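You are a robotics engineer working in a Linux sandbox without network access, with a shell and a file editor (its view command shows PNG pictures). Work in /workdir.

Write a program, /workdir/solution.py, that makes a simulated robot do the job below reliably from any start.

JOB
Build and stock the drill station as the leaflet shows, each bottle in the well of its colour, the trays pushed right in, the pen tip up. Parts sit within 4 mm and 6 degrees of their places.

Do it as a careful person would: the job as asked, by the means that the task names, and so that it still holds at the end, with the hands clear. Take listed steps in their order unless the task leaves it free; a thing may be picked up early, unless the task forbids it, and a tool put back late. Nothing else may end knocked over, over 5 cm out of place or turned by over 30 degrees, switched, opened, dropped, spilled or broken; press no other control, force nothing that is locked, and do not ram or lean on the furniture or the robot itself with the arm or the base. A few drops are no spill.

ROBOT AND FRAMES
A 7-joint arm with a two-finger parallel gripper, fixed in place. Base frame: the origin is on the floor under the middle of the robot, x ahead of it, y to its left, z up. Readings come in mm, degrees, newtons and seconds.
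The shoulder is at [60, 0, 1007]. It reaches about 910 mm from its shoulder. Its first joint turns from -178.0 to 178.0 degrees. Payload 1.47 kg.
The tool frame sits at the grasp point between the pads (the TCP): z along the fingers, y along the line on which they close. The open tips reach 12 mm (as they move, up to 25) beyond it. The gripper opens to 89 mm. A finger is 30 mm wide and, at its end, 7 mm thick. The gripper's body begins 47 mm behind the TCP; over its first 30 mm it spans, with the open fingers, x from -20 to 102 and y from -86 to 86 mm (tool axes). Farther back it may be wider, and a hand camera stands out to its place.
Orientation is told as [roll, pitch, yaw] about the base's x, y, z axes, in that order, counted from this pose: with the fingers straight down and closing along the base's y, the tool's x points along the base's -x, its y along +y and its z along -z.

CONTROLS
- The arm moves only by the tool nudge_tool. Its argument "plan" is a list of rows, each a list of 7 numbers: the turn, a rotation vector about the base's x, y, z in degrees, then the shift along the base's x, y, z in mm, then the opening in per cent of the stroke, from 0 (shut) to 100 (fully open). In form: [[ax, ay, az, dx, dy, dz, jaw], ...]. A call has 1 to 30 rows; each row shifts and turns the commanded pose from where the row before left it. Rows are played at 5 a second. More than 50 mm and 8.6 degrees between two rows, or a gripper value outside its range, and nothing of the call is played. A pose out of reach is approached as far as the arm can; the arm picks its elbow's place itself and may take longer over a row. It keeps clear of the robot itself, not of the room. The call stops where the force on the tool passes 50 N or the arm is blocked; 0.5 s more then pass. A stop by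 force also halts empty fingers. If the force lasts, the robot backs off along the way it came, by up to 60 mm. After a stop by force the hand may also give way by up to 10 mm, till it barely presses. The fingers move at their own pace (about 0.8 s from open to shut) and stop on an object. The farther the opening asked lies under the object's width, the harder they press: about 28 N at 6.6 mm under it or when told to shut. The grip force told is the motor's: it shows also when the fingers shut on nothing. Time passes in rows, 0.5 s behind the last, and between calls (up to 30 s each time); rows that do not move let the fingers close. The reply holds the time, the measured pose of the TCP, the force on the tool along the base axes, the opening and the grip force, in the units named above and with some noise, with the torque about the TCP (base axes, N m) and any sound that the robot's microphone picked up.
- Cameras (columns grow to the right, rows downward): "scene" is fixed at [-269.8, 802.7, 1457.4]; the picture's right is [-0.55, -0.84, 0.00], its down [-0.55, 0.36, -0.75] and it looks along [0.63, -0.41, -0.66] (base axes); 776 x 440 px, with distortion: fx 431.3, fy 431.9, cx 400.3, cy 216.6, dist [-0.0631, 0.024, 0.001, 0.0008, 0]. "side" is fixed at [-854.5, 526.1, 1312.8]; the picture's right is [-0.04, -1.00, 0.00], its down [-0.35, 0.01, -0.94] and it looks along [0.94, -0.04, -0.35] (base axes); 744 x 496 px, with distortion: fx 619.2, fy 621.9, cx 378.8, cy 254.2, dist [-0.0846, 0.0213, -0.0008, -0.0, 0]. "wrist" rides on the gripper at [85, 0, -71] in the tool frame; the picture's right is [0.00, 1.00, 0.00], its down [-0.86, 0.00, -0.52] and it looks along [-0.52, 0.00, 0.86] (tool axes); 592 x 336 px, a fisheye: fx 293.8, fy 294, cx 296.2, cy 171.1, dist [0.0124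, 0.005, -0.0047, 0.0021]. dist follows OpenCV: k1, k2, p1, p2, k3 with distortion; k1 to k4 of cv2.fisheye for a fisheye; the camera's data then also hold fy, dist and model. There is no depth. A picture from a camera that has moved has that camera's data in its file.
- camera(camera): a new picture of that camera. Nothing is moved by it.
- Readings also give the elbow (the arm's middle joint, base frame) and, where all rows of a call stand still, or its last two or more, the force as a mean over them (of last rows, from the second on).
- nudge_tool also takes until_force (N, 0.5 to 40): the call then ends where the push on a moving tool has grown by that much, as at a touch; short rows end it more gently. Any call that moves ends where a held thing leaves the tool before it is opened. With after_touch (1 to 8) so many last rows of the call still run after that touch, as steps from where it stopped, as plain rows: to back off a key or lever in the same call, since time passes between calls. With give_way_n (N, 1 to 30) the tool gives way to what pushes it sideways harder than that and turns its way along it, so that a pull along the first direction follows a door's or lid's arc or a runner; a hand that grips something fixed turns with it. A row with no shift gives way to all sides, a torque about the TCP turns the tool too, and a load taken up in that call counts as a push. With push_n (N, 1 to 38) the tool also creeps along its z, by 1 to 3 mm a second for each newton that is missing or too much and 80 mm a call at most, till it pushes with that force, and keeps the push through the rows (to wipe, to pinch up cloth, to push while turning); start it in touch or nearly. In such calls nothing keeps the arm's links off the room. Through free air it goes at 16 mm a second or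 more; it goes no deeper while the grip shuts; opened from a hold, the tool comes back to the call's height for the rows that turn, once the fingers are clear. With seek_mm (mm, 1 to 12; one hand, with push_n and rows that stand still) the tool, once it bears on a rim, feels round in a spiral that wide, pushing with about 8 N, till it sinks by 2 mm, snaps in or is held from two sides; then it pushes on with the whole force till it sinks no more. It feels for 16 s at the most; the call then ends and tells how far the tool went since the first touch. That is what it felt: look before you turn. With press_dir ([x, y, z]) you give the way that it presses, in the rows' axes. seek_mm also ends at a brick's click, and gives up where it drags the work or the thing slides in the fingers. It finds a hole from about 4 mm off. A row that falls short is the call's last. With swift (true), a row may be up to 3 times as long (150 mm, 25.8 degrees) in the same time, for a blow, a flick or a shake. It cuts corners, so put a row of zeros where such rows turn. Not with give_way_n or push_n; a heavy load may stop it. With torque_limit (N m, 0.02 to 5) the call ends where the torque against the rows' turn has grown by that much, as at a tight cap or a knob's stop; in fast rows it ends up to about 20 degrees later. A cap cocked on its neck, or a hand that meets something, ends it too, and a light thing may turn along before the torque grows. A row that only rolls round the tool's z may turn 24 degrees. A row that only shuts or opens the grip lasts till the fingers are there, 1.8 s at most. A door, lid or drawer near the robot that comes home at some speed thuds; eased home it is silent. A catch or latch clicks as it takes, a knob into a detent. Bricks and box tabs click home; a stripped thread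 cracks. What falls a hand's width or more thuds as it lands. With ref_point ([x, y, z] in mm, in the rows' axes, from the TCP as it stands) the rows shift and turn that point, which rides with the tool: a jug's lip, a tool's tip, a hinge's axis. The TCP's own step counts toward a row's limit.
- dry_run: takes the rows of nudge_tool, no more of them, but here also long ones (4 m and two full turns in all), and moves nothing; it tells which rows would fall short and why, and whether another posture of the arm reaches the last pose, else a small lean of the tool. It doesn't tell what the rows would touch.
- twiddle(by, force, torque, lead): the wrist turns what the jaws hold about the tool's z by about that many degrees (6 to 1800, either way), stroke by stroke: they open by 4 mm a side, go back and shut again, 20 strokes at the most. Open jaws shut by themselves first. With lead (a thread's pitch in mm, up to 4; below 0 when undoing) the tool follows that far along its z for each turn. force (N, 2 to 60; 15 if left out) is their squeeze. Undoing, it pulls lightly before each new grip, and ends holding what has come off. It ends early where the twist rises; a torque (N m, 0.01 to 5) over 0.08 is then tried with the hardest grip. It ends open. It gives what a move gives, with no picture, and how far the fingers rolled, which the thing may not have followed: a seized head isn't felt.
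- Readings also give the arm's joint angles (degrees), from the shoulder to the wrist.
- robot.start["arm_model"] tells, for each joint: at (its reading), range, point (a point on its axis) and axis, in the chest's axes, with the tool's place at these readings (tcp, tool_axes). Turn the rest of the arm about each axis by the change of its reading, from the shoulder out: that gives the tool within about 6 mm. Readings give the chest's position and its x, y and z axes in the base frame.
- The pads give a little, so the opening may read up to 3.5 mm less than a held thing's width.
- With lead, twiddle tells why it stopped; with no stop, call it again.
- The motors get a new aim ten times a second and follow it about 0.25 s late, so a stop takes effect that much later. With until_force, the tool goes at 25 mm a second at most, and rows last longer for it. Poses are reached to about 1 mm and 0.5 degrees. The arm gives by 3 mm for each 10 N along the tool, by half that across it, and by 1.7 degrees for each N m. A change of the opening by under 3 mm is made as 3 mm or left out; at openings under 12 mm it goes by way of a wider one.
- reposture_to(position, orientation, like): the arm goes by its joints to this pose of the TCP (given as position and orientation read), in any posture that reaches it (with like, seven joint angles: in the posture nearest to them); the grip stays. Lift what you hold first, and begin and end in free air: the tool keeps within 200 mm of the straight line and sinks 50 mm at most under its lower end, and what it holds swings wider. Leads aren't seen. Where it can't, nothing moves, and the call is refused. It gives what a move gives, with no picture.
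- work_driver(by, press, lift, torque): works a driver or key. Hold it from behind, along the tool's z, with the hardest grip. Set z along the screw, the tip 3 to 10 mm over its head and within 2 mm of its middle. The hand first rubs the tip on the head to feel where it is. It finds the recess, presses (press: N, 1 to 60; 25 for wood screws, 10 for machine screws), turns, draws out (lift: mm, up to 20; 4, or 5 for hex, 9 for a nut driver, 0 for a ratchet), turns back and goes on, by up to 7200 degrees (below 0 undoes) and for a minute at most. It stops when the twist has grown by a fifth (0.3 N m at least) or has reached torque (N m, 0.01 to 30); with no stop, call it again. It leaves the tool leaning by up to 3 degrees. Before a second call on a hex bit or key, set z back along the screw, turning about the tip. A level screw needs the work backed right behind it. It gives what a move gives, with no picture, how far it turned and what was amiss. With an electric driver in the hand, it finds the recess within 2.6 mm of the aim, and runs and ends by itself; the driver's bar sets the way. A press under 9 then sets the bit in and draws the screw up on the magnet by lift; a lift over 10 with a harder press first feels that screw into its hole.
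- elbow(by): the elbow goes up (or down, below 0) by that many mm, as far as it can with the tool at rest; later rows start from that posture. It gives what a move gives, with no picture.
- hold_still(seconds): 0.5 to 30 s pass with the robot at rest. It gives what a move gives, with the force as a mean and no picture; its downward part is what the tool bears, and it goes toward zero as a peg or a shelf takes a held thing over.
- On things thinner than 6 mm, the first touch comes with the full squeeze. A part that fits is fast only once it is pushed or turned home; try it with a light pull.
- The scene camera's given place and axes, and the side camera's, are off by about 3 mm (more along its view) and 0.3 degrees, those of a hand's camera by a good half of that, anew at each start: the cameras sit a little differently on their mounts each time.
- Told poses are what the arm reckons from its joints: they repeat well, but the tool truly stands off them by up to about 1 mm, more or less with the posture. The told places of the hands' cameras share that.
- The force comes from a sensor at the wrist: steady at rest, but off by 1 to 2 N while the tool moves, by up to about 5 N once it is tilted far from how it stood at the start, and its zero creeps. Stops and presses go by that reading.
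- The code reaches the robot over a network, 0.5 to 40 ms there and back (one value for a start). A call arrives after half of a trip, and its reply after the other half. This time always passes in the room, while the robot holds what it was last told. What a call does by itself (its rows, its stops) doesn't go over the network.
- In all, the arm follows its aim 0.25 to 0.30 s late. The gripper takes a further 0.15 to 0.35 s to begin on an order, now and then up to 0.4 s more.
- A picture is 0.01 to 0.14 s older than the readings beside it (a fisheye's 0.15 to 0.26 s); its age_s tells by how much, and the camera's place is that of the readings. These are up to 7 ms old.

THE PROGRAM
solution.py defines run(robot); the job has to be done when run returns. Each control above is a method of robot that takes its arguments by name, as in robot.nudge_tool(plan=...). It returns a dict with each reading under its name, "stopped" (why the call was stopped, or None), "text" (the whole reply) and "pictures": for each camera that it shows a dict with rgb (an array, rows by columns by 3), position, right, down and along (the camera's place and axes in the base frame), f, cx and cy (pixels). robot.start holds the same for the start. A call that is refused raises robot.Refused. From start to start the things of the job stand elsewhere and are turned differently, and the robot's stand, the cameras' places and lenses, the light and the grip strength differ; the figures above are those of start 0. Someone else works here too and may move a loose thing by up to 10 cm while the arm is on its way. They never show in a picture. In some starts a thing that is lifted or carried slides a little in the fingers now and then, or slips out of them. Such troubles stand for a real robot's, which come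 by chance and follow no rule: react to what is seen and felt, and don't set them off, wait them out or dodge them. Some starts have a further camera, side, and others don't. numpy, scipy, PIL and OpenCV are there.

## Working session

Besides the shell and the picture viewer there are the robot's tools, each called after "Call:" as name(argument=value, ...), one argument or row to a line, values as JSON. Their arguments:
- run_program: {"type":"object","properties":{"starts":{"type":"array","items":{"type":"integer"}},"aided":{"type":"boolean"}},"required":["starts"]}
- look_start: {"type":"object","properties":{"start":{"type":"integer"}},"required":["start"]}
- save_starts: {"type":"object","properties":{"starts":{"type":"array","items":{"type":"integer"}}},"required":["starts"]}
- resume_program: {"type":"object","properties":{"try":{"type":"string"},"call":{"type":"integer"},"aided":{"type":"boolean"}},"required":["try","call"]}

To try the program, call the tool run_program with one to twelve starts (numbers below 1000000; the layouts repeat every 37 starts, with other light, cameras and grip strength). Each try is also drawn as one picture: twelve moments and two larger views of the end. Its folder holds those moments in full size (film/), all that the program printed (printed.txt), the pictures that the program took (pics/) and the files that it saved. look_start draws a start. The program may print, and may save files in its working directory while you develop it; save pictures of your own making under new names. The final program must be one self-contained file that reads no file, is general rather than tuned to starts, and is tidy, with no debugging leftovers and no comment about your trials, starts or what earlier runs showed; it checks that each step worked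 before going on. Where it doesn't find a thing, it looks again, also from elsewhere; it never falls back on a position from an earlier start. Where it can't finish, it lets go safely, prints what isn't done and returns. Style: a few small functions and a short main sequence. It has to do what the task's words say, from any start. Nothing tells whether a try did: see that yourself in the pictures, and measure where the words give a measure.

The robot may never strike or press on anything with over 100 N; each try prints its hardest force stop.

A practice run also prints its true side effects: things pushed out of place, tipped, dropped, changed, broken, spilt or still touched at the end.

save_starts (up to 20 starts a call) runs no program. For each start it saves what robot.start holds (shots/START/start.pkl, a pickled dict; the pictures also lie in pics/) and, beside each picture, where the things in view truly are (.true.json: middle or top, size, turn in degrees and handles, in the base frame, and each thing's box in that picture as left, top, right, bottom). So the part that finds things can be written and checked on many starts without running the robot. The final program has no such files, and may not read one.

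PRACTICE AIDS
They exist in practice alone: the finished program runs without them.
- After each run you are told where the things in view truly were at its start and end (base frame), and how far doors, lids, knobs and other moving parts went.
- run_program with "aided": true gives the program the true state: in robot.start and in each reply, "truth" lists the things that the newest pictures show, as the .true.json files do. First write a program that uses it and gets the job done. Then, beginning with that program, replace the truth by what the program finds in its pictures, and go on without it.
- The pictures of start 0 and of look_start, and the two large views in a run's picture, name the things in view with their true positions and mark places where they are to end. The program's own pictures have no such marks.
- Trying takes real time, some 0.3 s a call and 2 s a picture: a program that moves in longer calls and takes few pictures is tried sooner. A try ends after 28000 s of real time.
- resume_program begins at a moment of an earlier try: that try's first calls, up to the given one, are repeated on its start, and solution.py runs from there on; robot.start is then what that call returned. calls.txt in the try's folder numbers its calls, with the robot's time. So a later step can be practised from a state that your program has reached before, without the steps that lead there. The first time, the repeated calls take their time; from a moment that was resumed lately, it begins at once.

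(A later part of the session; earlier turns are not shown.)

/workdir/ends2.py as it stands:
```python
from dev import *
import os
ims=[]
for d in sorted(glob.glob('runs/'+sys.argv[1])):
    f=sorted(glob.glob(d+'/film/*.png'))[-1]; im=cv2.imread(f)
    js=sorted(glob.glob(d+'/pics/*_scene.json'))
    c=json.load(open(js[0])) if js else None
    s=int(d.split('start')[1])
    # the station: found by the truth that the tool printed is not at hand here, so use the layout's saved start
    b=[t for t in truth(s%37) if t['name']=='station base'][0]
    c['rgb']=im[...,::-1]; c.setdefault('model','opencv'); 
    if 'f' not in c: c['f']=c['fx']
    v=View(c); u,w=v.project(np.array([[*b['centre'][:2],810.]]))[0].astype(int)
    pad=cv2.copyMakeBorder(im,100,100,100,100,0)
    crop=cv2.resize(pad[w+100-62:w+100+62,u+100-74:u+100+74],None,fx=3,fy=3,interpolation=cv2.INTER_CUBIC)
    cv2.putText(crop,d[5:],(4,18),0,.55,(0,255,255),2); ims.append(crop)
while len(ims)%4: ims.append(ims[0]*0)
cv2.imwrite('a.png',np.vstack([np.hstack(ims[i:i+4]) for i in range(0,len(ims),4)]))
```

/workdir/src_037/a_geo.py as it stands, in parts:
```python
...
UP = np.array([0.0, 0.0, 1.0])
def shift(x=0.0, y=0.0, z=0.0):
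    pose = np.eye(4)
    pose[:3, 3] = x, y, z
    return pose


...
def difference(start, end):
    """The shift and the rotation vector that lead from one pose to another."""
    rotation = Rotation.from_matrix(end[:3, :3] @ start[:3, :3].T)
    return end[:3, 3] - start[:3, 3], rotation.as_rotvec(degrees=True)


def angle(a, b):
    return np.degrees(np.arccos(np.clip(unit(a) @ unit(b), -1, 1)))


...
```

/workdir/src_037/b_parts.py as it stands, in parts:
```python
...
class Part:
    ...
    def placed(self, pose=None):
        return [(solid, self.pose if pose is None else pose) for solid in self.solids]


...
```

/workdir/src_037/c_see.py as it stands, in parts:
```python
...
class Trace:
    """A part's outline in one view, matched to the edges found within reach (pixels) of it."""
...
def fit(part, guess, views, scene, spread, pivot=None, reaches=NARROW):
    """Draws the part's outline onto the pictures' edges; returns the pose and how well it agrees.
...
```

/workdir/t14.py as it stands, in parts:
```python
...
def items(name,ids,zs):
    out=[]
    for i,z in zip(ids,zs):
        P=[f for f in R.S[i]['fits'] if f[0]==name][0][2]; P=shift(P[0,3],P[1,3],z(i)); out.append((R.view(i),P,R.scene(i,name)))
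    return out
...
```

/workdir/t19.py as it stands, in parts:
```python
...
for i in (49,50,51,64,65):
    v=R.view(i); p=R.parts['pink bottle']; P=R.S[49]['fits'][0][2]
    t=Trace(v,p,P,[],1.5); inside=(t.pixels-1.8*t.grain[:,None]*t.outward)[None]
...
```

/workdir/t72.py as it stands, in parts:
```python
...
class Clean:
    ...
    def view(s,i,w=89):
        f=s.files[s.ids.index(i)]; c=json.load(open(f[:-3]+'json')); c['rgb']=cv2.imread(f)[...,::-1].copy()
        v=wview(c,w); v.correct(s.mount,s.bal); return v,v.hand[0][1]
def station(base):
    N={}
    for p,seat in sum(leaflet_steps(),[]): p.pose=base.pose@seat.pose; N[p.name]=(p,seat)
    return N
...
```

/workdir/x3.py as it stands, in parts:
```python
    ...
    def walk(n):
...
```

View /workdir/a.png

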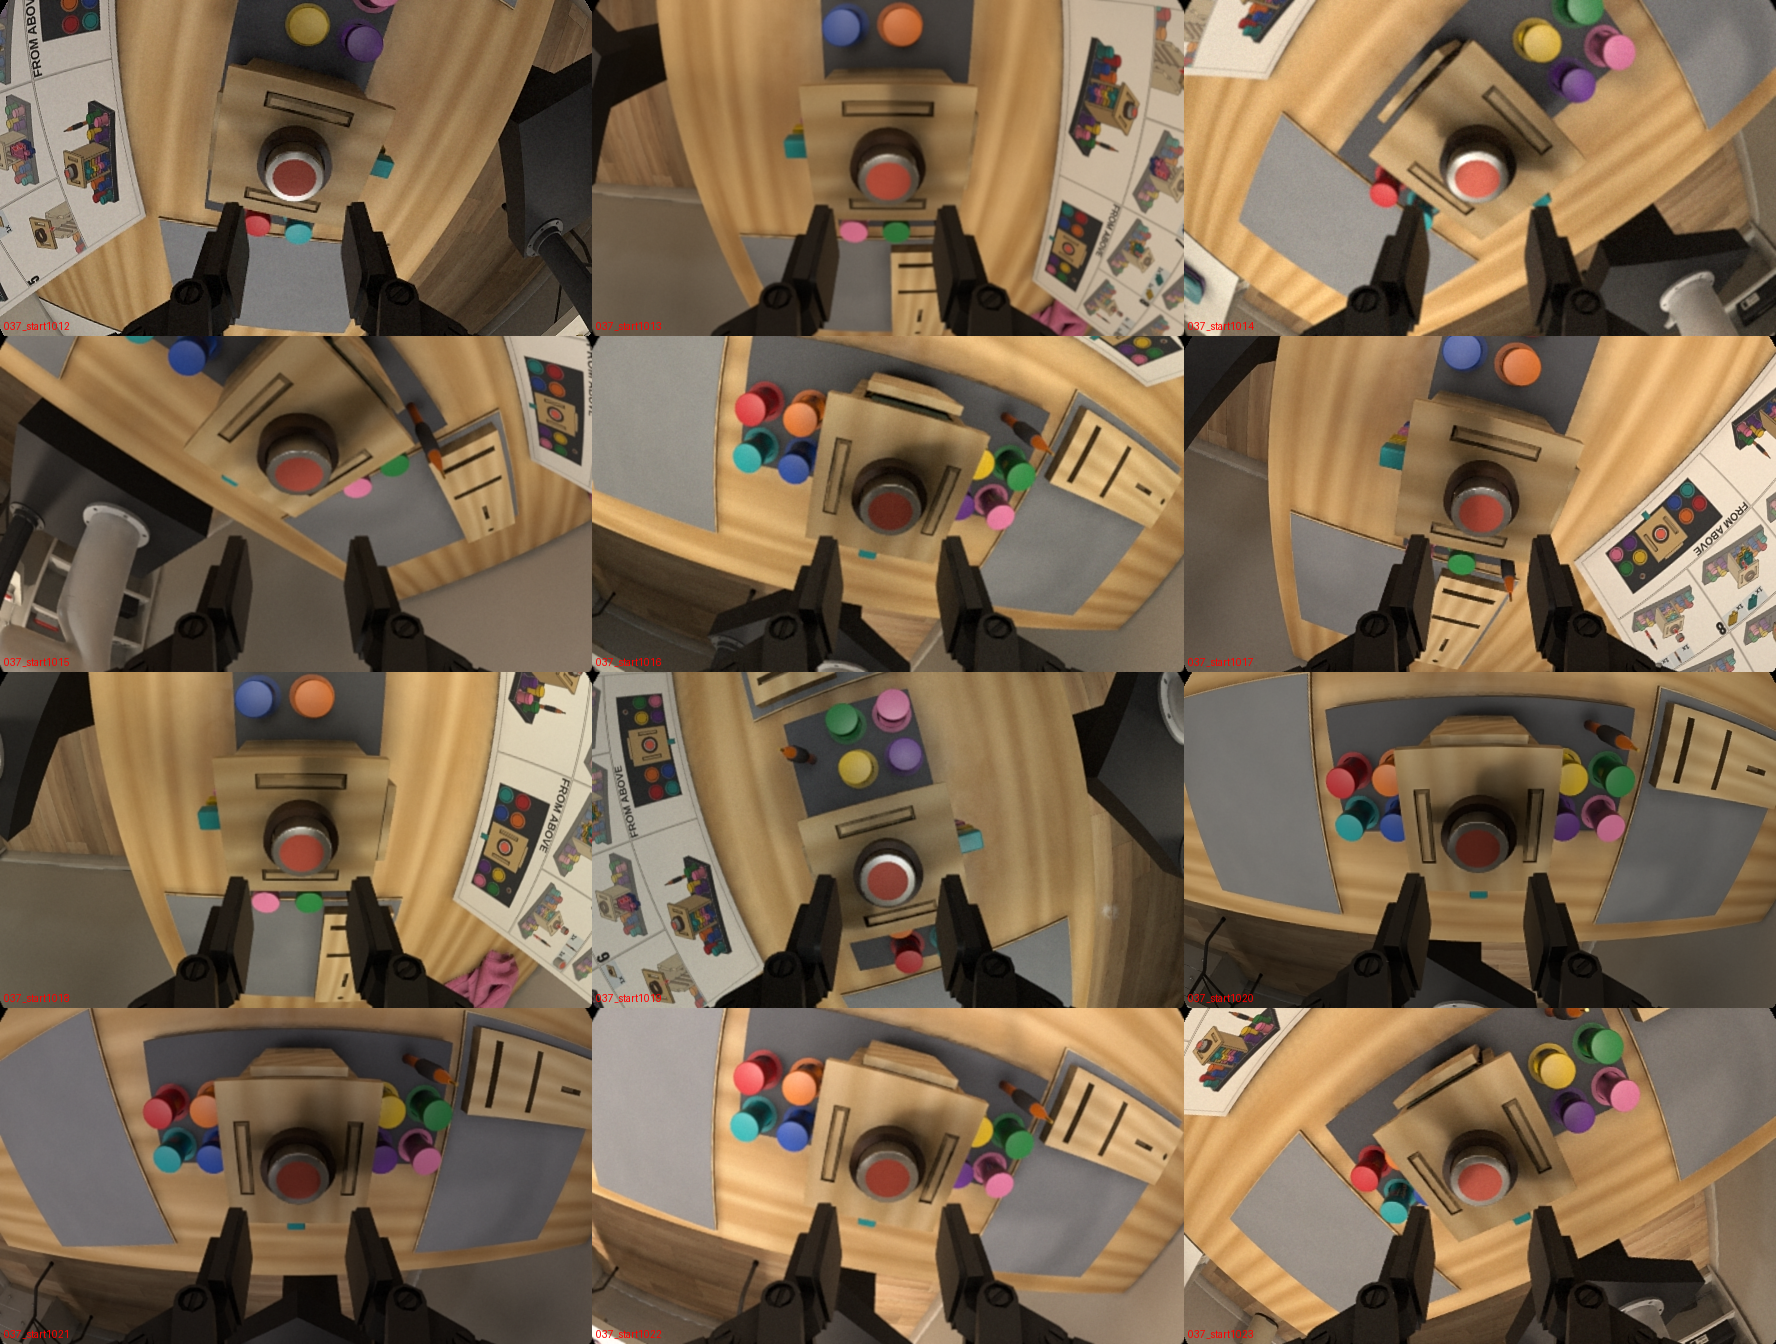

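```bash
cd /workdir; cat > t79.py <<'E'
from t72 import *
import sys,importlib
D=importlib.import_module(sys.argv[1]).D; run=sys.argv[2]
def one(item):
    k,s=item; b=[float(x) for x in s.split('|')[0].split()]
    C=Clean(f'{run}_start{k}',b); B=C.base.pose; N=station(C.base); out=[str(k)]
    names=[n for n in N if 'pen' in n or 'pot' in n or n=='pink bottle']
    for n in names:
        p,seat=N[n]; scene=C.base.placed()+[x for m,(q,_) in N.items() if q is not p for x in q.placed()]
        best=None
        for i in C.ids[::-1][:(1 if 'pot' in n else 14)]:
            v,T=C.view(i,44)
            if Trace(v,p,p.pose,scene,1).plain.sum()<25: continue
            P,sc=fit(p,p.pose,[v],scene,(3,3,2,2,2,3))
            if sc>.5: best=(i,P,sc); break
        if best:
            o,r=difference(p.pose@shift(*p.middle),best[1]@shift(*p.middle))
            out.append('%s: pic -%d off %.1f tilt %.1f sc %.2f'%(n,len(C.ids)-C.ids.index(best[0]),norm(o),angle(best[1][:3,2],UP),best[2]))
        else: out.append(n+': ???')
    return ' | '.join(out)
from multiprocessing import Pool
with Pool(4) as P:
    for l in P.map(one,list(D.items())): print(l)
E
python t79.py meas37 037 2>&1 | tail -12; python ends2.py '037_*'
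```

```text
1012 | pink bottle: pic -6 off 0.4 tilt 0.2 sc 0.96 | pen: pic -4 off 0.9 tilt 0.1 sc 0.91 | wax pot: pic -1 off 1.1 tilt 0.1 sc 0.95
1013 | pink bottle: pic -1 off 0.5 tilt 0.3 sc 0.83 | pen: pic -6 off 0.3 tilt 0.8 sc 0.68 | wax pot: pic -1 off 1.0 tilt 0.3 sc 0.78
1014 | pink bottle: pic -1 off 0.4 tilt 0.3 sc 0.92 | pen: pic -5 off 1.2 tilt 0.1 sc 0.61 | wax pot: pic -1 off 0.6 tilt 0.0 sc 0.90
1015 | pink bottle: pic -1 off 0.5 tilt 0.1 sc 0.88 | pen: pic -1 off 1.8 tilt 0.8 sc 0.68 | wax pot: pic -1 off 1.3 tilt 0.3 sc 0.87
1016 | pink bottle: pic -1 off 0.2 tilt 0.3 sc 0.78 | pen: pic -1 off 1.0 tilt 1.0 sc 0.68 | wax pot: pic -1 off 0.4 tilt 0.1 sc 0.83
1017 | pink bottle: pic -6 off 0.8 tilt 0.2 sc 0.65 | pen: pic -1 off 2.2 tilt 0.6 sc 0.74 | wax pot: pic -1 off 0.7 tilt 0.2 sc 0.89
1018 | pink bottle: pic -1 off 0.4 tilt 0.2 sc 0.76 | pen: pic -6 off 0.7 tilt 0.6 sc 0.51 | wax pot: pic -1 off 1.0 tilt 0.0 sc 0.86
1019 | pink bottle: pic -1 off 0.8 tilt 0.1 sc 0.94 | pen: pic -1 off 0.6 tilt 0.5 sc 0.64 | wax pot: pic -1 off 1.1 tilt 0.2 sc 0.99
1020 | pink bottle: pic -1 off 0.6 tilt 0.2 sc 0.87 | pen: pic -1 off 0.5 tilt 0.4 sc 0.70 | wax pot: pic -1 off 0.6 tilt 0.2 sc 0.84
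1021 | pink bottle: pic -1 off 0.5 tilt 0.3 sc 0.85 | pen: pic -1 off 0.6 tilt 0.6 sc 0.74 | wax pot: pic -1 off 0.7 tilt 0.1 sc 0.81
1022 | pink bottle: pic -1 off 0.3 tilt 0.3 sc 0.76 | pen: pic -1 off 0.5 tilt 0.7 sc 0.67 | wax pot: pic -1 off 0.5 tilt 0.0 sc 0.74
1023 | pink bottle: pic -1 off 0.3 tilt 0.2 sc 0.84 | pen: pic -1 off 0.8 tilt 0.3 sc 0.63 | wax pot: pic -1 off 0.5 tilt 0.1 sc 0.84
```

View /workdir/a.png

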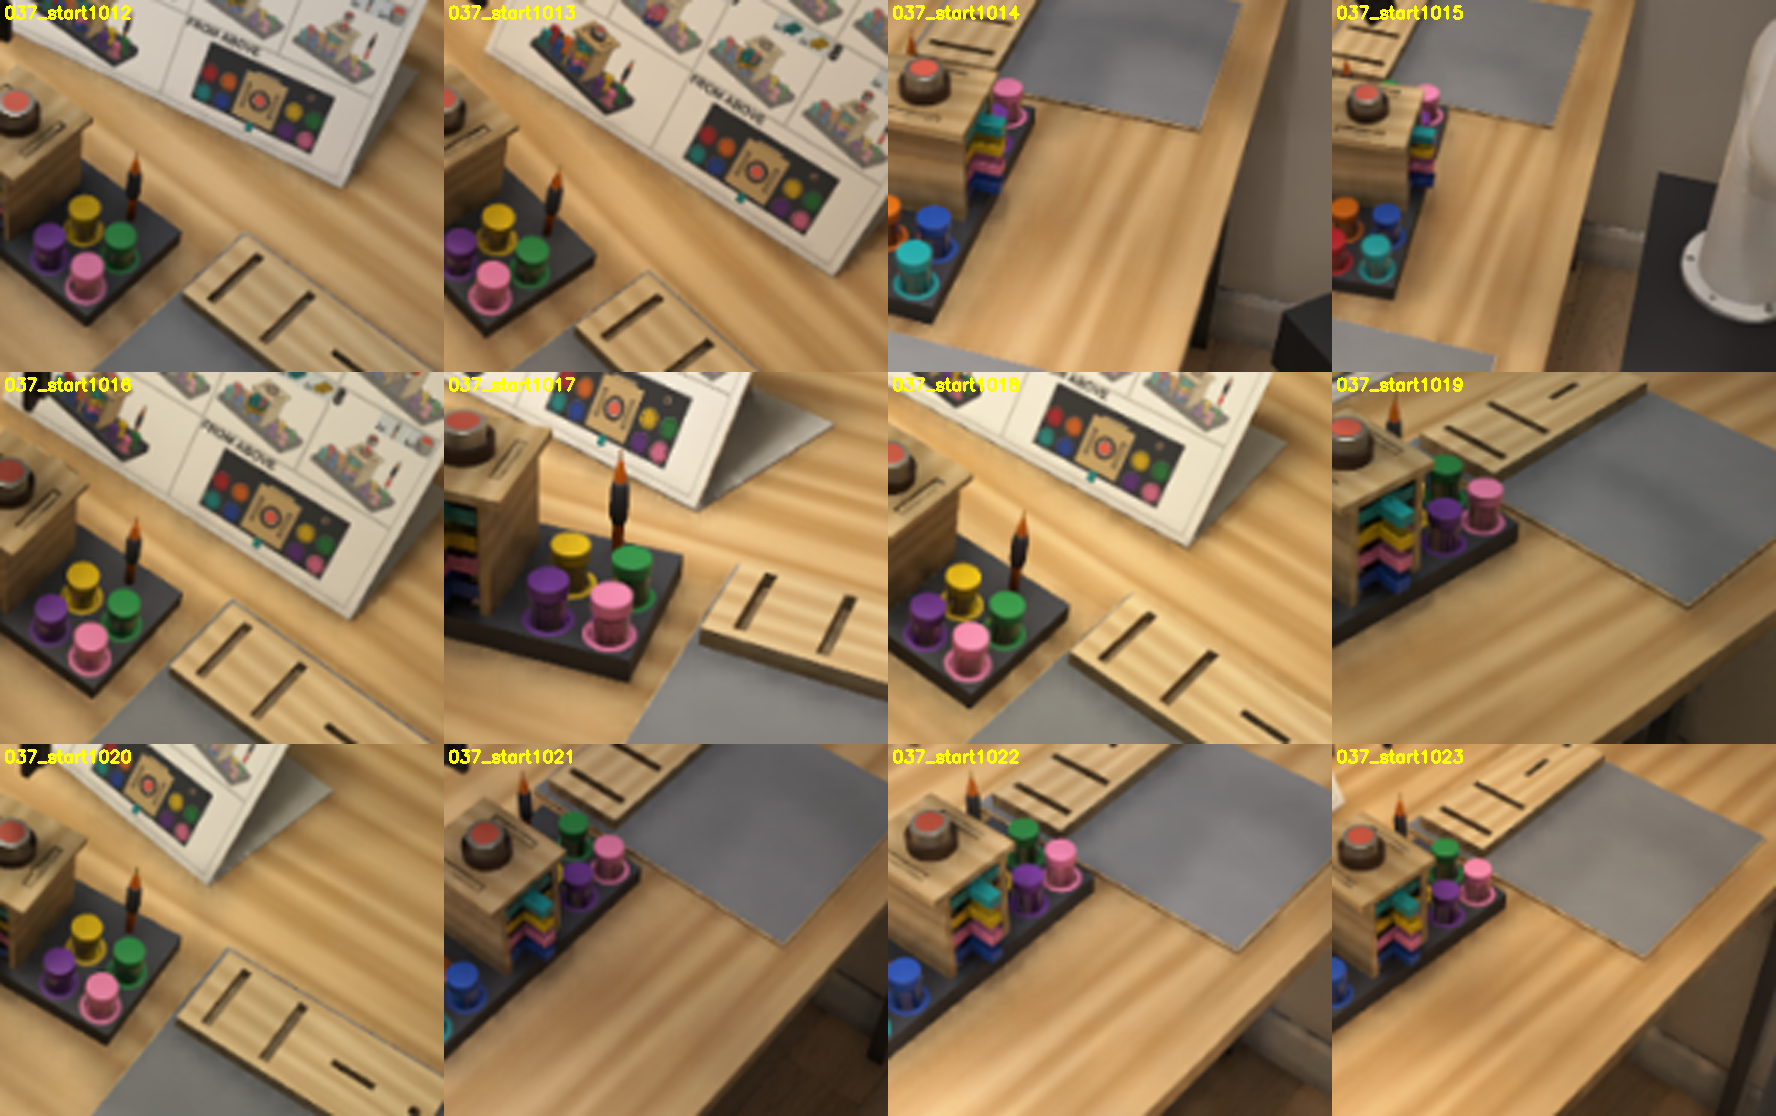

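View /workdir/runs/037_start1019/film.png

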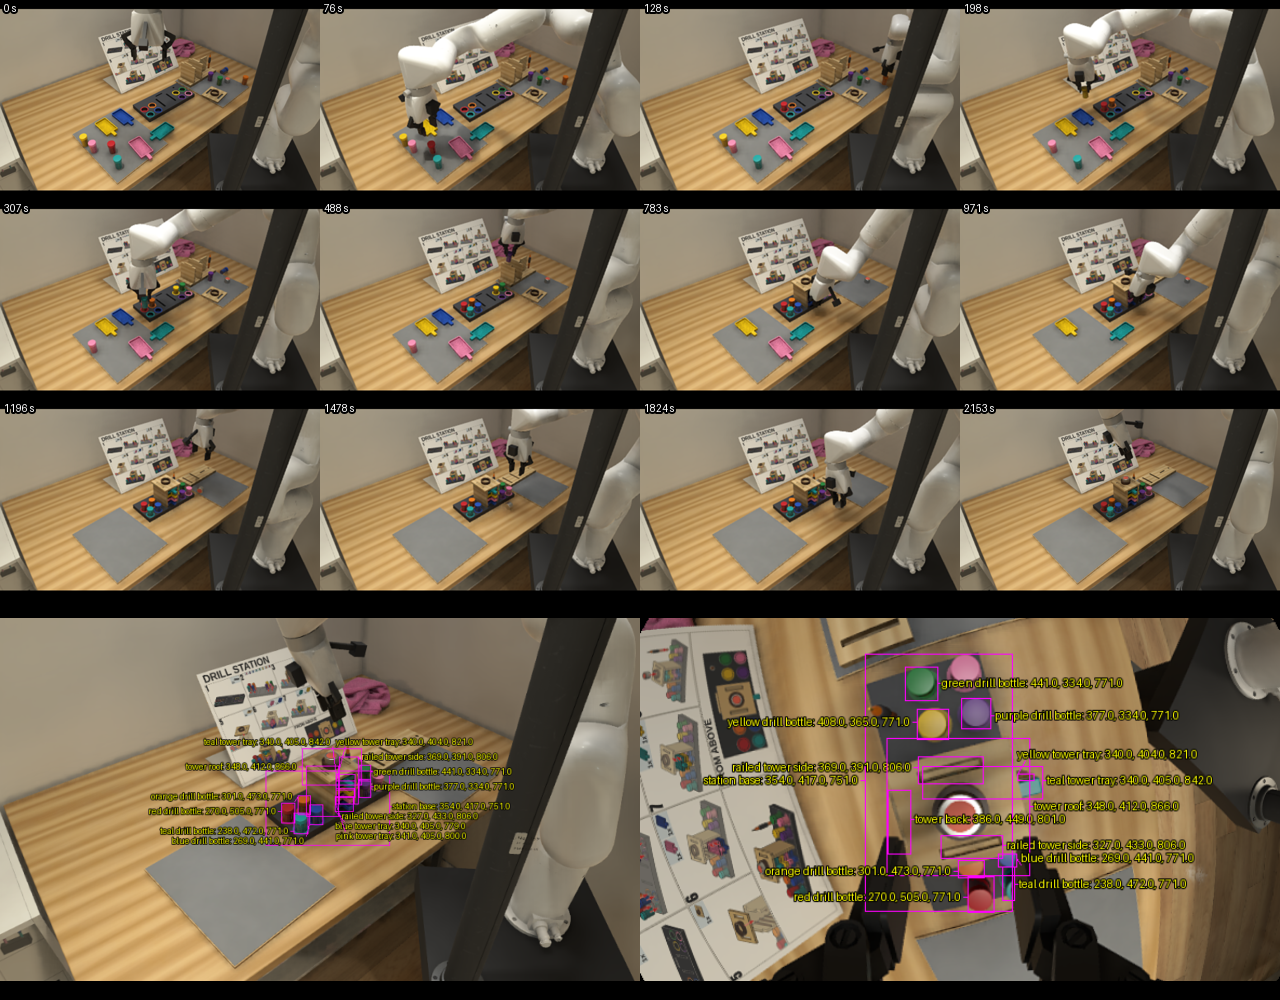

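```bash
cd /workdir
cmp solution.py runs/037_start1012/solution.py && echo same; grep -n -i "open(\|pickle\|truth\|start [0-9]\|trial\|debug\|import " solution.py; sed -n 1,30p solution.py; python - <<'E'
import ast,re
s=open('/workdir/solution.py').read(); t=ast.parse(s)
names=[n.name for n in ast.walk(t) if isinstance(n,(ast.FunctionDef,ast.ClassDef))]+[x.id for n in t.body if isinstance(n,ast.Assign) for tg in n.targets for x in ast.walk(tg) if isinstance(x,ast.Name)]
print('unused:',[n for n in set(names) if len(re.findall(r'\b'+n+r'\b',s))<2])
print('longest:',sorted(((n.end_lineno-n.lineno+1,n.name) for n in ast.walk(t) if isinstance(n,ast.FunctionDef)),reverse=True)[:6])
E
```

```text
same
7:from dataclasses import dataclass, field
8:from functools import cached_property, lru_cache
9:from itertools import chain, islice, product
10:from operator import itemgetter
12:import cv2
13:import numpy as np
14:from numpy.linalg import inv, norm
15:from scipy.spatial import ConvexHull
16:from scipy.spatial.transform import Rotation
"""Builds and stocks the drill station.

Lengths are in mm, angles in degrees, forces in newtons; a pose is a 4x4 matrix.
Every part is a handful of convex solids. The same model serves to find the part
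in the pictures, to measure how it sits in the fingers and to keep the hand clear of it.
"""
from dataclasses import dataclass, field
from functools import cached_property, lru_cache
from itertools import chain, islice, product
from operator import itemgetter

import cv2
import numpy as np
from numpy.linalg import inv, norm
from scipy.spatial import ConvexHull
from scipy.spatial.transform import Rotation


class Setback(Exception):
    """A step did not work out."""


class Barred(Setback):
    """The arm cannot go that way."""


class Fumbled(Setback):
    """The fingers did not get round a part."""


unused: ['run']
longest: [(35, 'candidates'), (34, 'assemble'), (24, 'sweep'), (23, 'regauge'), (21, 'search'), (20, 'take')]
```

```bash
cd /workdir; python - <<'E'
import glob,json,numpy as np,cv2
d='runs/037_start1019'
calls=[l.split() for l in open(d+'/calls.txt')]
cams=[(int(c[0]),float(c[1])) for c in calls if c[-1]=='camera']
fs=sorted(glob.glob(d+'/pics/*_wrist.png'),key=lambda f:int(f.split('/')[-1].split('_')[0]))[1:]
print(len(cams),len(fs))
sel=[(f,c) for f,c in zip(fs,cams) if c[1]>1100]
print(len(sel)); print([round(c[1]) for f,c in sel])
ims=[]
for f,c in sel:
    im=cv2.resize(cv2.imread(f),(222,126),interpolation=cv2.INTER_AREA); cv2.putText(im,'%s %d'%(f.split('/')[-1].split('_')[0],c[1]),(2,120),0,.4,(0,255,255),1); ims.append(im)
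while len(ims)%8: ims.append(ims[0]*0)
cv2.imwrite('a.png',np.vstack([np.hstack(ims[i:i+8]) for i in range(0,len(ims),8)]))
E
```

```text
208 208
103
[1116, 1121, 1126, 1143, 1148, 1160, 1166, 1171, 1196, 1200, 1203, 1210, 1214, 1233, 1236, 1255, 1270, 1272, 1276, 1290, 1297, 1311, 1326, 1329, 1332, 1341, 1344, 1347, 1358, 1366, 1382, 1400, 1403, 1406, 1424, 1430, 1442, 1461, 1464, 1467, 1484, 1491, 1504, 1522, 1525, 1528, 1578, 1580, 1584, 1600, 1611, 1628, 1647, 1650, 1654, 1670, 1676, 1696, 1715, 1718, 1721, 1736, 1743, 1760, 1781, 1784, 1788, 1802, 1810, 1828, 1848, 1852, 1855, 1863, 1866, 1878, 1881, 1885, 1892, 1895, 1917, 1926, 1941, 1960, 1964, 1968, 1985, 1991, 2006, 2020, 2023, 2026, 2045, 2048, 2071, 2089, 2093, 2096, 2104, 2114, 2134, 2138, 2152]
```

View /workdir/a.png

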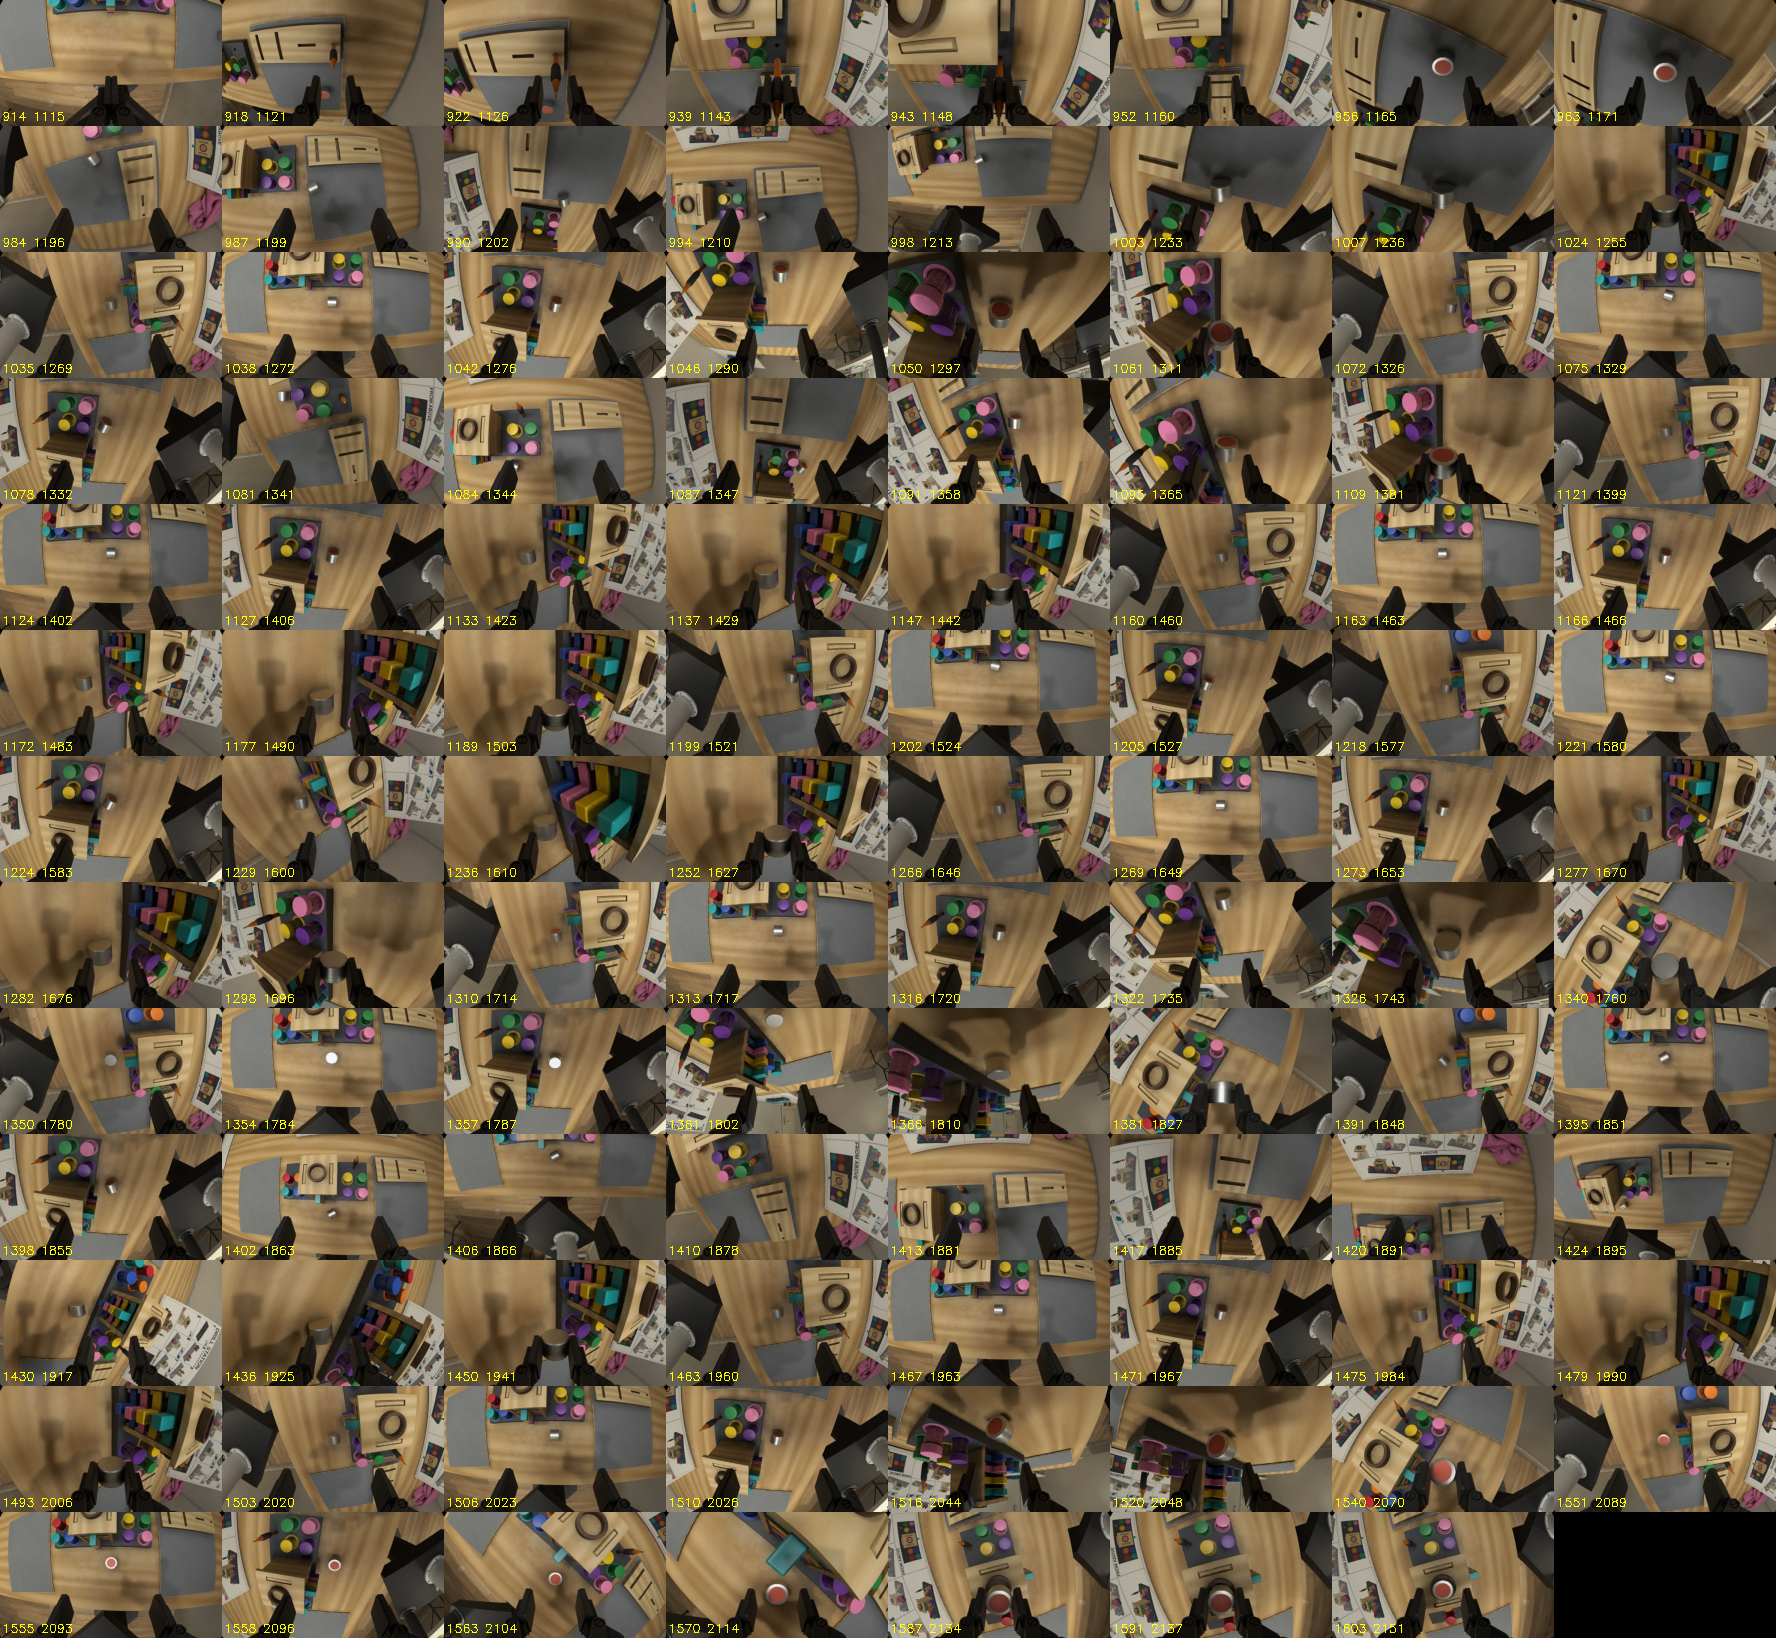

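```bash
cd /workdir; cat src/b_parts.py; cat dev.py | head -60
```

```text
# ---------------------------------------------------------------- the kit
# The station's frame lies in the middle of the base's top face: x runs along
# the base, y from the open front of the tower to its back.

BASE_HEIGHT, MAT, WELL_DEPTH, TAB = 22.0, 6.0, 16.0, 13.0
WELLS = {"red": (-121, 2), "orange": (-76, 2), "yellow": (76, 2), "green": (121, 2),
         "teal": (-121, -43), "blue": (-76, -43), "purple": (76, -43), "pink": (121, -43)}
TOWER_Y, SIDE_X, BACK_Y, TOWER_HEIGHT = -8.0, 33.0, 45.0, 93.5
RAIL_TOPS = {"blue": 10.0, "pink": 31.0, "yellow": 52.0, "teal": 73.0}
PEN_HOLE = (98, 44)
HANDLE_END = np.array([0, -119.5, 4.5])     # in a tray's frame
DOWN = np.diag([-1.0, 1.0, -1.0, 1.0])      # the tool's pose at zero orientation


@dataclass(eq=False)
class Grip:
    tool: np.ndarray    # the tool's pose in the part's frame
    width: float
    cost: float = 0.0


@dataclass(eq=False)
class Part:
    name: str
    solids: list                                # its main body comes first
    rests: list                                 # the ways it can stand or lie, the right way up first
    marks: list = field(default_factory=list)   # holes and rims: seen, but no obstacle
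    period: int = 360                           # it looks the same after this turn about its z; 0 if round
    grips: list = field(default_factory=list)
    slots: tuple = ()                           # where along the rack it may stand
    pose: np.ndarray = None                     # None while it is not known
    last_seen: np.ndarray = None                # the point near which it was lost
    berth: np.ndarray = None                    # its pose in the rack when it was first seen
    mirages: list = field(default_factory=list)     # points where a close look did not bear it out
    snags: list = field(default_factory=list)       # directions in which it stuck when it was drawn along

    def lose(self, near=None):
        self.pose, self.last_seen = None, carry(self.pose, self.middle) if near is None else near
        return self

    @property
    def corners(self):
        return np.vstack([piece.corners for piece in self.solids + self.marks])

    @property
    def middle(self):
        return (self.corners.min(0) + self.corners.max(0)) / 2

    @property
    def hollow(self):
        return any(mark.window for mark in self.marks)

    @property
    def racked(self):
        return self.berth is not None and norm(carry(self.pose, self.middle) - carry(self.berth, self.middle)) < 6

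    def overturned(self, pose):
        return pose @ shift(*self.middle) @ turn(y=180) @ shift(*-self.middle)

    def end_for_end(self, pose):
        centre = carry(pose, self.solids[0].centre if self.period else self.middle)
        return shift(*centre) @ turn(z=180) @ shift(*-centre) @ pose

    def dragged(self, point, stroke):
        """Its pose once this point of it has been drawn along by the stroke; the rest swings in behind."""
        pose, step, drag = self.pose, stroke / 8, 0.3 * self.solids[0].radius ** 2
        for at in point + np.arange(8)[:, None] * step:
            lever = (at - carry(pose, self.middle)) * (1, 1, 0)
            swing = np.degrees(np.cross(lever, step)[2] / (lever @ lever + drag))
            pose = shift(*at + step) @ turn(z=swing) @ shift(*-at) @ pose
        return pose

    def resting(self, pose, height=0.0):
        """The part turned as in this pose, its middle over the origin and its lowest point at the height."""
        return shift(*-carry(pose, self.middle)[:2], height - carry(pose, self.corners)[:, 2].min()) @ pose

    def tumbles(self):
        """The ways it can lie after a fall: on other things, or leaning on them."""
        leaning = [self.resting(turn(y=tilt) @ turn(z=spin), height)
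                   for tilt in range(22, 170, 22) for height in (3, 22)
                   for spin in np.arange(0, self.period or 1, 28 / sine(tilt))]
        return [self.resting(rest, height) for rest in self.rests for height in (12, 24, 40, 56)] + leaning

    def jolts(self):
        """The ways it can stand after falling back on the rack."""
        tilts = np.vstack([(0, 0), circle(11, count=4), circle(24, count=4)])
        return [self.berth @ shift(z=z) @ turn(*tilt) for z in (6, 14) for tilt in tilts if self.berth is not None]

    def placed(self, pose=None):
        return [(solid, self.pose if pose is None else pose) for solid in self.solids]


def tip_reach(opening):
    """How far the finger tips stand beyond the TCP."""
    return np.sqrt(55 ** 2 - (opening / 2 - 9.035) ** 2) - 30.04


def pinches(frame, width, tilt, depth=0.0, aside=0.0, cost=0.0):
    """Grips that close along the frame's y, tilted about it, with the camera on either side.

    The tips reach depth beyond the frame's origin and stand aside along their own edge.
    """
    fingers = frame @ turn(y=tilt) @ shift(aside, 0, tip_reach(width) - depth)
    return [Grip(fingers @ turn(z=spin) @ DOWN, width, cost) for spin in (0, 180)]


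def all_round(z, width, tilt, **how):
    return [grip for spin in range(0, 360 if tilt else 180, 15)
            for grip in pinches(shift(z=z) @ turn(z=spin), width, tilt, **how)]


def sine(degrees):
    return abs(np.sin(np.radians(degrees)))


def base_part():
    marks = [prism(circle(19.1, *at), film(0), colour) for colour, at in WELLS.items()]
    marks += [prism(circle(14.3, *at), film(0)) for at in WELLS.values()]
    marks += [box(span(8.3, x), span(70.5, TOWER_Y), film(0)) for x in (-SIDE_X, SIDE_X)]
    marks += [box(span(40.5), span(6.35, BACK_Y), film(0)), prism(circle(4.6, *PEN_HOLE), film(0))]
    return Part("base", [box(span(286), span(130), (-BASE_HEIGHT, 0))], [shift(z=BASE_HEIGHT)], marks)


def rack_part():
    return Part("rack", [box(span(230), span(90), (MAT - BASE_HEIGHT, 0), "wood")], [shift(z=BASE_HEIGHT)], period=180)


def leaflet_part():
    sheet = Solid(carry(turn(x=-29), box(span(420), (0, 2), (0, 297)).corners), "white")
    stand = Solid(np.vstack([sheet.corners, sheet.corners * (1, 1, 0)]) + (0, 1, 0), plain=0)
    return Part("leaflet", [sheet, stand], [shift(z=8)])


def bottle_part(colour):
    solids = [turned([(11.8, 1), (11.8, 35.5)], colour, plain=0.25), turned([(14.3, 39.3), (14.3, 50.4)], colour)]
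    glass = turned([(13.3, 0), (13.3, 39.3)], plain=0.15)
    grips = [grip for tilt, z, depth in ((0, 36, 0), (15, 36, 0), (30, 36, 0), (45, 36, 0), (55, 37, 3), (70, 38, 6),
                                         (90, 40, 6), (110, 46, 5), (130, 50, 1))
             for grip in all_round(z, 28.6, tilt, depth=depth)]
    grips += [grip for spin in range(0, 360, 15) for aside in (-6, 0, 6)
              for grip in pinches(shift(z=25.4) @ turn(z=spin) @ turn(x=90), 50.7, 0, 2, aside, cost=3)]
    rests = [shift(z=MAT - 1), shift(z=14) @ turn(y=90), shift(z=53) @ turn(y=180)]
    return Part(colour + " bottle", solids, rests, [glass], 0, grips)


def side_part(name):
    solids = [box(span(8), span(96), (0, TOWER_HEIGHT), "wood"),
              box(span(8), span(49.6), (TOWER_HEIGHT, TOWER_HEIGHT + 8), "wood"),
              box(span(8), span(70), (-TAB, 0), "wood")]
    solids += [box((4, 10), span(96), (top - 2.5, top), "dark") for top in RAIL_TOPS.values()]
    grips = [grip for tilt in range(-40, 41, 10)
             for grip in pinches(shift(z=78 + 15 * sine(tilt)) @ turn(z=90), 8, tilt)]
    grips += [grip for end, z, tilt in product((-1, 1), (20, 41, 62), range(40, 141, 25))
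              for grip in pinches(shift(3, 36 * end, z) @ turn(z=90), 14, end * tilt, cost=12)]
    grips += [grip for end, (tilt, z) in product((-1, 1), ((15, 96.5), (35, 99.3), (45, 101.2), (55, 104)))
              for grip in pinches(shift(-2.5 * end, 0, z), 49.6, end * tilt, aside=15 * end, cost=12)]
    grips += [grip for end, (tilt, z) in product((-1, 1), ((145, -5.8), (135, -7.7), (125, -10.5)))
              for grip in pinches(shift(-2.5 * end, 0, z), 70, end * tilt, aside=-15 * end, cost=14)]
    grips += [grip for end in (-1, 1) for grip in pinches(shift(0, 0, -16.5), 70, 90 * end, 2.5, cost=14)]
    rests = [shift(z=BASE_HEIGHT), shift(z=6) @ turn(y=-90), shift(z=12) @ turn(y=90)]
    return Part(name, solids, rests, grips=grips, slots=(30, 90))


def back_part():
    solids = [box(span(56), span(6), (0, 92), "wood"), box(span(40), span(6), (-TAB, 0), "wood")]
    grips = [grip for tilt in range(-40, 41, 10) for grip in pinches(shift(z=77 + 10 * sine(tilt)), 6, tilt)]
    grips += [grip for end, z, tilt in product((-1, 1), (20, 60), range(60, 151, 30))
              for grip in pinches(shift(16 * end, 0, z), 6, end * tilt, cost=12)]
    flat = chain(product((45, 75), (35, 45, 55, 70, 90)), product((17, 47), (110, 125, 140)))
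    grips += [grip for end, (z, tilt) in product((-1, 1), flat)
              for grip in pinches(shift(0, -1.7 * end, z) @ turn(z=90), 56, end * tilt,
                                  aside=15 * end * np.sign(90 - tilt), cost=12)]
    return Part("back", solids, [shift(z=BASE_HEIGHT), shift(z=5) @ turn(x=90)], period=180, grips=grips, slots=(40,))


def roof_part():
    solids = [box(span(94), span(100), (0, 8), "wood"), turned([(22, 8), (22, 20)])]
    marks = [box(span(9.4, x), span(51.6), film(8)) for x in (-SIDE_X, SIDE_X)] + [prism(circle(17.4), film(20))]
    grips = all_round(10.5, 44, 0) + all_round(13, 44, 20, aside=-7, cost=1)
    return Part("roof", solids, [shift(z=MAT)], marks, 180, grips)


def tray_part(colour):
    """Its frame lies under the middle of its far end."""
    outer, inner = ([(side * x, y) for x, y in half for side in (-1, 1)] for half in (
        [(28, -96), (28, -4.7), (23.3, 0)], [(25, -93), (25, -6), (22, -3)]))
    solids = [prism(outer, (0, 11), colour), box(span(13.8), (HANDLE_END[1], -96), (0, 10.7), colour)]
    grips = [grip for tilt, y in ((0, -128), (15, -127), (15, -130), (25, -121), (32, -118), (40, -117))
             for grip in pinches(shift(0, y, 1.5) @ turn(z=-90), 13.8, tilt, aside=-15)]
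    grips += [grip for tilt in (-15, -30) for grip in pinches(shift(0, -99, 1.5) @ turn(z=-90), 13.8, tilt, aside=15)]
    grips += [grip for tilt in (-25, 0, 25)
              for grip in pinches(shift(0, -52, 7) @ turn(z=90), 56, tilt, aside=-tilt / 4, cost=1)]
    grips += [grip for end, (z, tilt, aside) in product((-1, 1), ((1.5, 45, -15), (9.5, 135, 15), (9.5, 165, 15)))
              for grip in pinches(shift(0, -55, z) @ turn(z=90), 56, end * tilt, aside=end * aside, cost=5)]
    rests = [shift(z=MAT - 1), turn(x=-90)]         # one that fell on its back is turned over by way of its far end
    floor = Solid(prism(inner, film(1.8)).corners, window=prism(inner, (9.5, 11.3)))
    return Part(colour + " tray", solids, rests, [prism(inner, film(11)), floor], grips=grips)


def pen_part():
    solids = [turned([(5.1, 37), (6.6, 40.3), (6.6, 66.5), (5.1, 73)], "dark"),
              turned([(4.6, -10.5), (4.6, 37)], "orange"),
              turned([(5.1, 73), (1.4, 90.5)], "orange"), turned([(0.9, 90.5), (0.9, 98)])]
    grips = [grip for tilt in (0, 15, 30, 45) for grip in all_round(46, 13.4, tilt)]
    grips += [grip for z, tilt, aside in ((48, 35, 9.5), (48, 45, 8.6), (48, 55, 7.2),
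                                          (58, 110, -4), (58, 125, -7.2), (58, 135, -8.6), (58, 145, -9.5))
              for grip in all_round(z, 13.4, tilt, aside=aside, cost=4)]
    grips += [grip for z, width in ((5, 9.2), (22, 9.2), (53, 13.4))
              for grip in all_round(z, width, 90, depth=3.5, cost=4)]
    return Part("pen", solids, [shift(z=BASE_HEIGHT), shift(z=8) @ turn(y=90)], period=0, grips=grips, slots=(100,))


def pot_part():
    grips = all_round(15, 32.4, 0) + all_round(17, 32.4, 20, aside=-8, cost=1)
    grips += [grip for tilt in (0, 20, 45, 90, 135) for grip in all_round(12, 32.4, tilt, cost=1)]
    return Part("wax pot", [turned([(16.2, 0), (16.2, 23.7)])], [shift(z=MAT - 1), shift(z=19) @ turn(y=90)],
                [prism(circle(11.9), film(23.7), "wax")], 0, grips)


import glob,pickle,json,sys
src=''.join(open(f).read() for f in sorted(glob.glob('/workdir/src/[a-y]_*.py')))
exec(compile(src,'core','exec'),globals())
from util import save,sheet,truth,load
def overlay(view,items,sc=2,scene=(),crop=None):
    im=cv2.resize(view.lens['rgb'],None,fx=sc,fy=sc,interpolation=cv2.INTER_CUBIC); U=[]
    for part,pose in items:
        t=Trace(view,part,pose,[s for s in scene if s[0] not in part.solids],1.5)
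        if len(t.pixels)==0: continue
        for (u,v),s in zip((t.pixels+.5)*sc-.5,t.support()):
            cv2.circle(im,(int(round(u)),int(round(v))),1,(0,255,255) if s>.5 else (255,0,255),-1); U.append((u,v))
    if crop and U:
        U=np.array(U); a=np.maximum(U.min(0)-crop,0).astype(int); b=(U.max(0)+crop).astype(int); im=im[a[1]:b[1],a[0]:b[0]]
    return im
def yaw(P): return np.degrees(np.arctan2(P[1,0],P[0,0]))
def wview(c,w=89):
    told=shift(*c['position']); told[:3,:3]=np.transpose([c[a] for a in ('right','down','along')])
    M=shift(85,0,-71); M[:3,:3]=np.transpose([[0,1,0],[-.856,0,-.517],[-.517,0,.856]])
    return View(c,hand_at(told@inv(M),w)[:6])
def dataset(s):
    S=pickle.load(open(f'/workdir/runs/006_start{s}/shots.pkl','rb')); V=[wview(c) for _,c,_ in S]
    b=[t for t in truth(s) if t['name']=='station base'][0]
    base=base_part(); base.pose=shift(*b['centre'][:2],762)@turn(z=b['yaw'])
    m,bal=calibrate(base,[V[i] for i in (0,1,2,5)])
    for v in V: v.correct(m,bal)
    return base,V
class Run:
    def __init__(s,d):
        s.d=glob.glob(f'/workdir/runs/{d}')[0]; s.S=pickle.load(open(s.d+'/states.pkl','rb'))
        s.files=sorted(glob.glob(s.d+'/pics/*_wrist.png'),key=lambda f:int(f.split('/')[-1].split('_')[0]))
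        s.files=s.files[len(s.files)-len(s.S):]
        s.parts={p.name:p for p in [p for p,_ in sum(leaflet_steps(),[])]+[base_part(),rack_part(),leaflet_part()]}
    def view(s,i):
        st=s.S[i]; c=dict(st['cam']); c['rgb']=cv2.imread(s.files[i])[...,::-1].copy()
        v=View(c,hand_at(st['tool'],st['opening'])[:6]); k=s.S[max(i,min(5,len(s.S)-1))]; v.correct(k['mount'],k['balance']); return v
    def scene(s,i,*without):
        st=s.S[i]; return [x for n,P in st['poses'].items() if P is not None and n not in without and n!=st['held'] for x in s.parts[n].placed(P)]
    def show(s,i,sc=2,crop=None,only=None):
        st=s.S[i]; return overlay(s.view(i),[(s.parts[n],P) for n,g,P,x in st['fits'] if not only or only in n],sc,s.scene(i,*[f[0] for f in st['fits']]),crop)
class _R:
    def __init__(s,k): s.start=load(k)
def rebuild(R,i):
    "a Bench as it stood at picture i of a run"
    import re
    bench=Bench(_R(int(re.search(r'start(\d+)',R.d)[1])%37)); st=R.S[i]; steps=sum(leaflet_steps(),[]); N={p.name:p for p,_ in steps}
    N.update(base=bench.base,rack=bench.rack,leaflet=leaflet_part())
    for n,P in st['poses'].items(): N[n].pose=P
    bench.things=[N[n] for n in st['poses']]; bench.mount,bench.balance=st['mount'],st['balance']
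    return bench,N,{p.name:s for p,s in steps}
```

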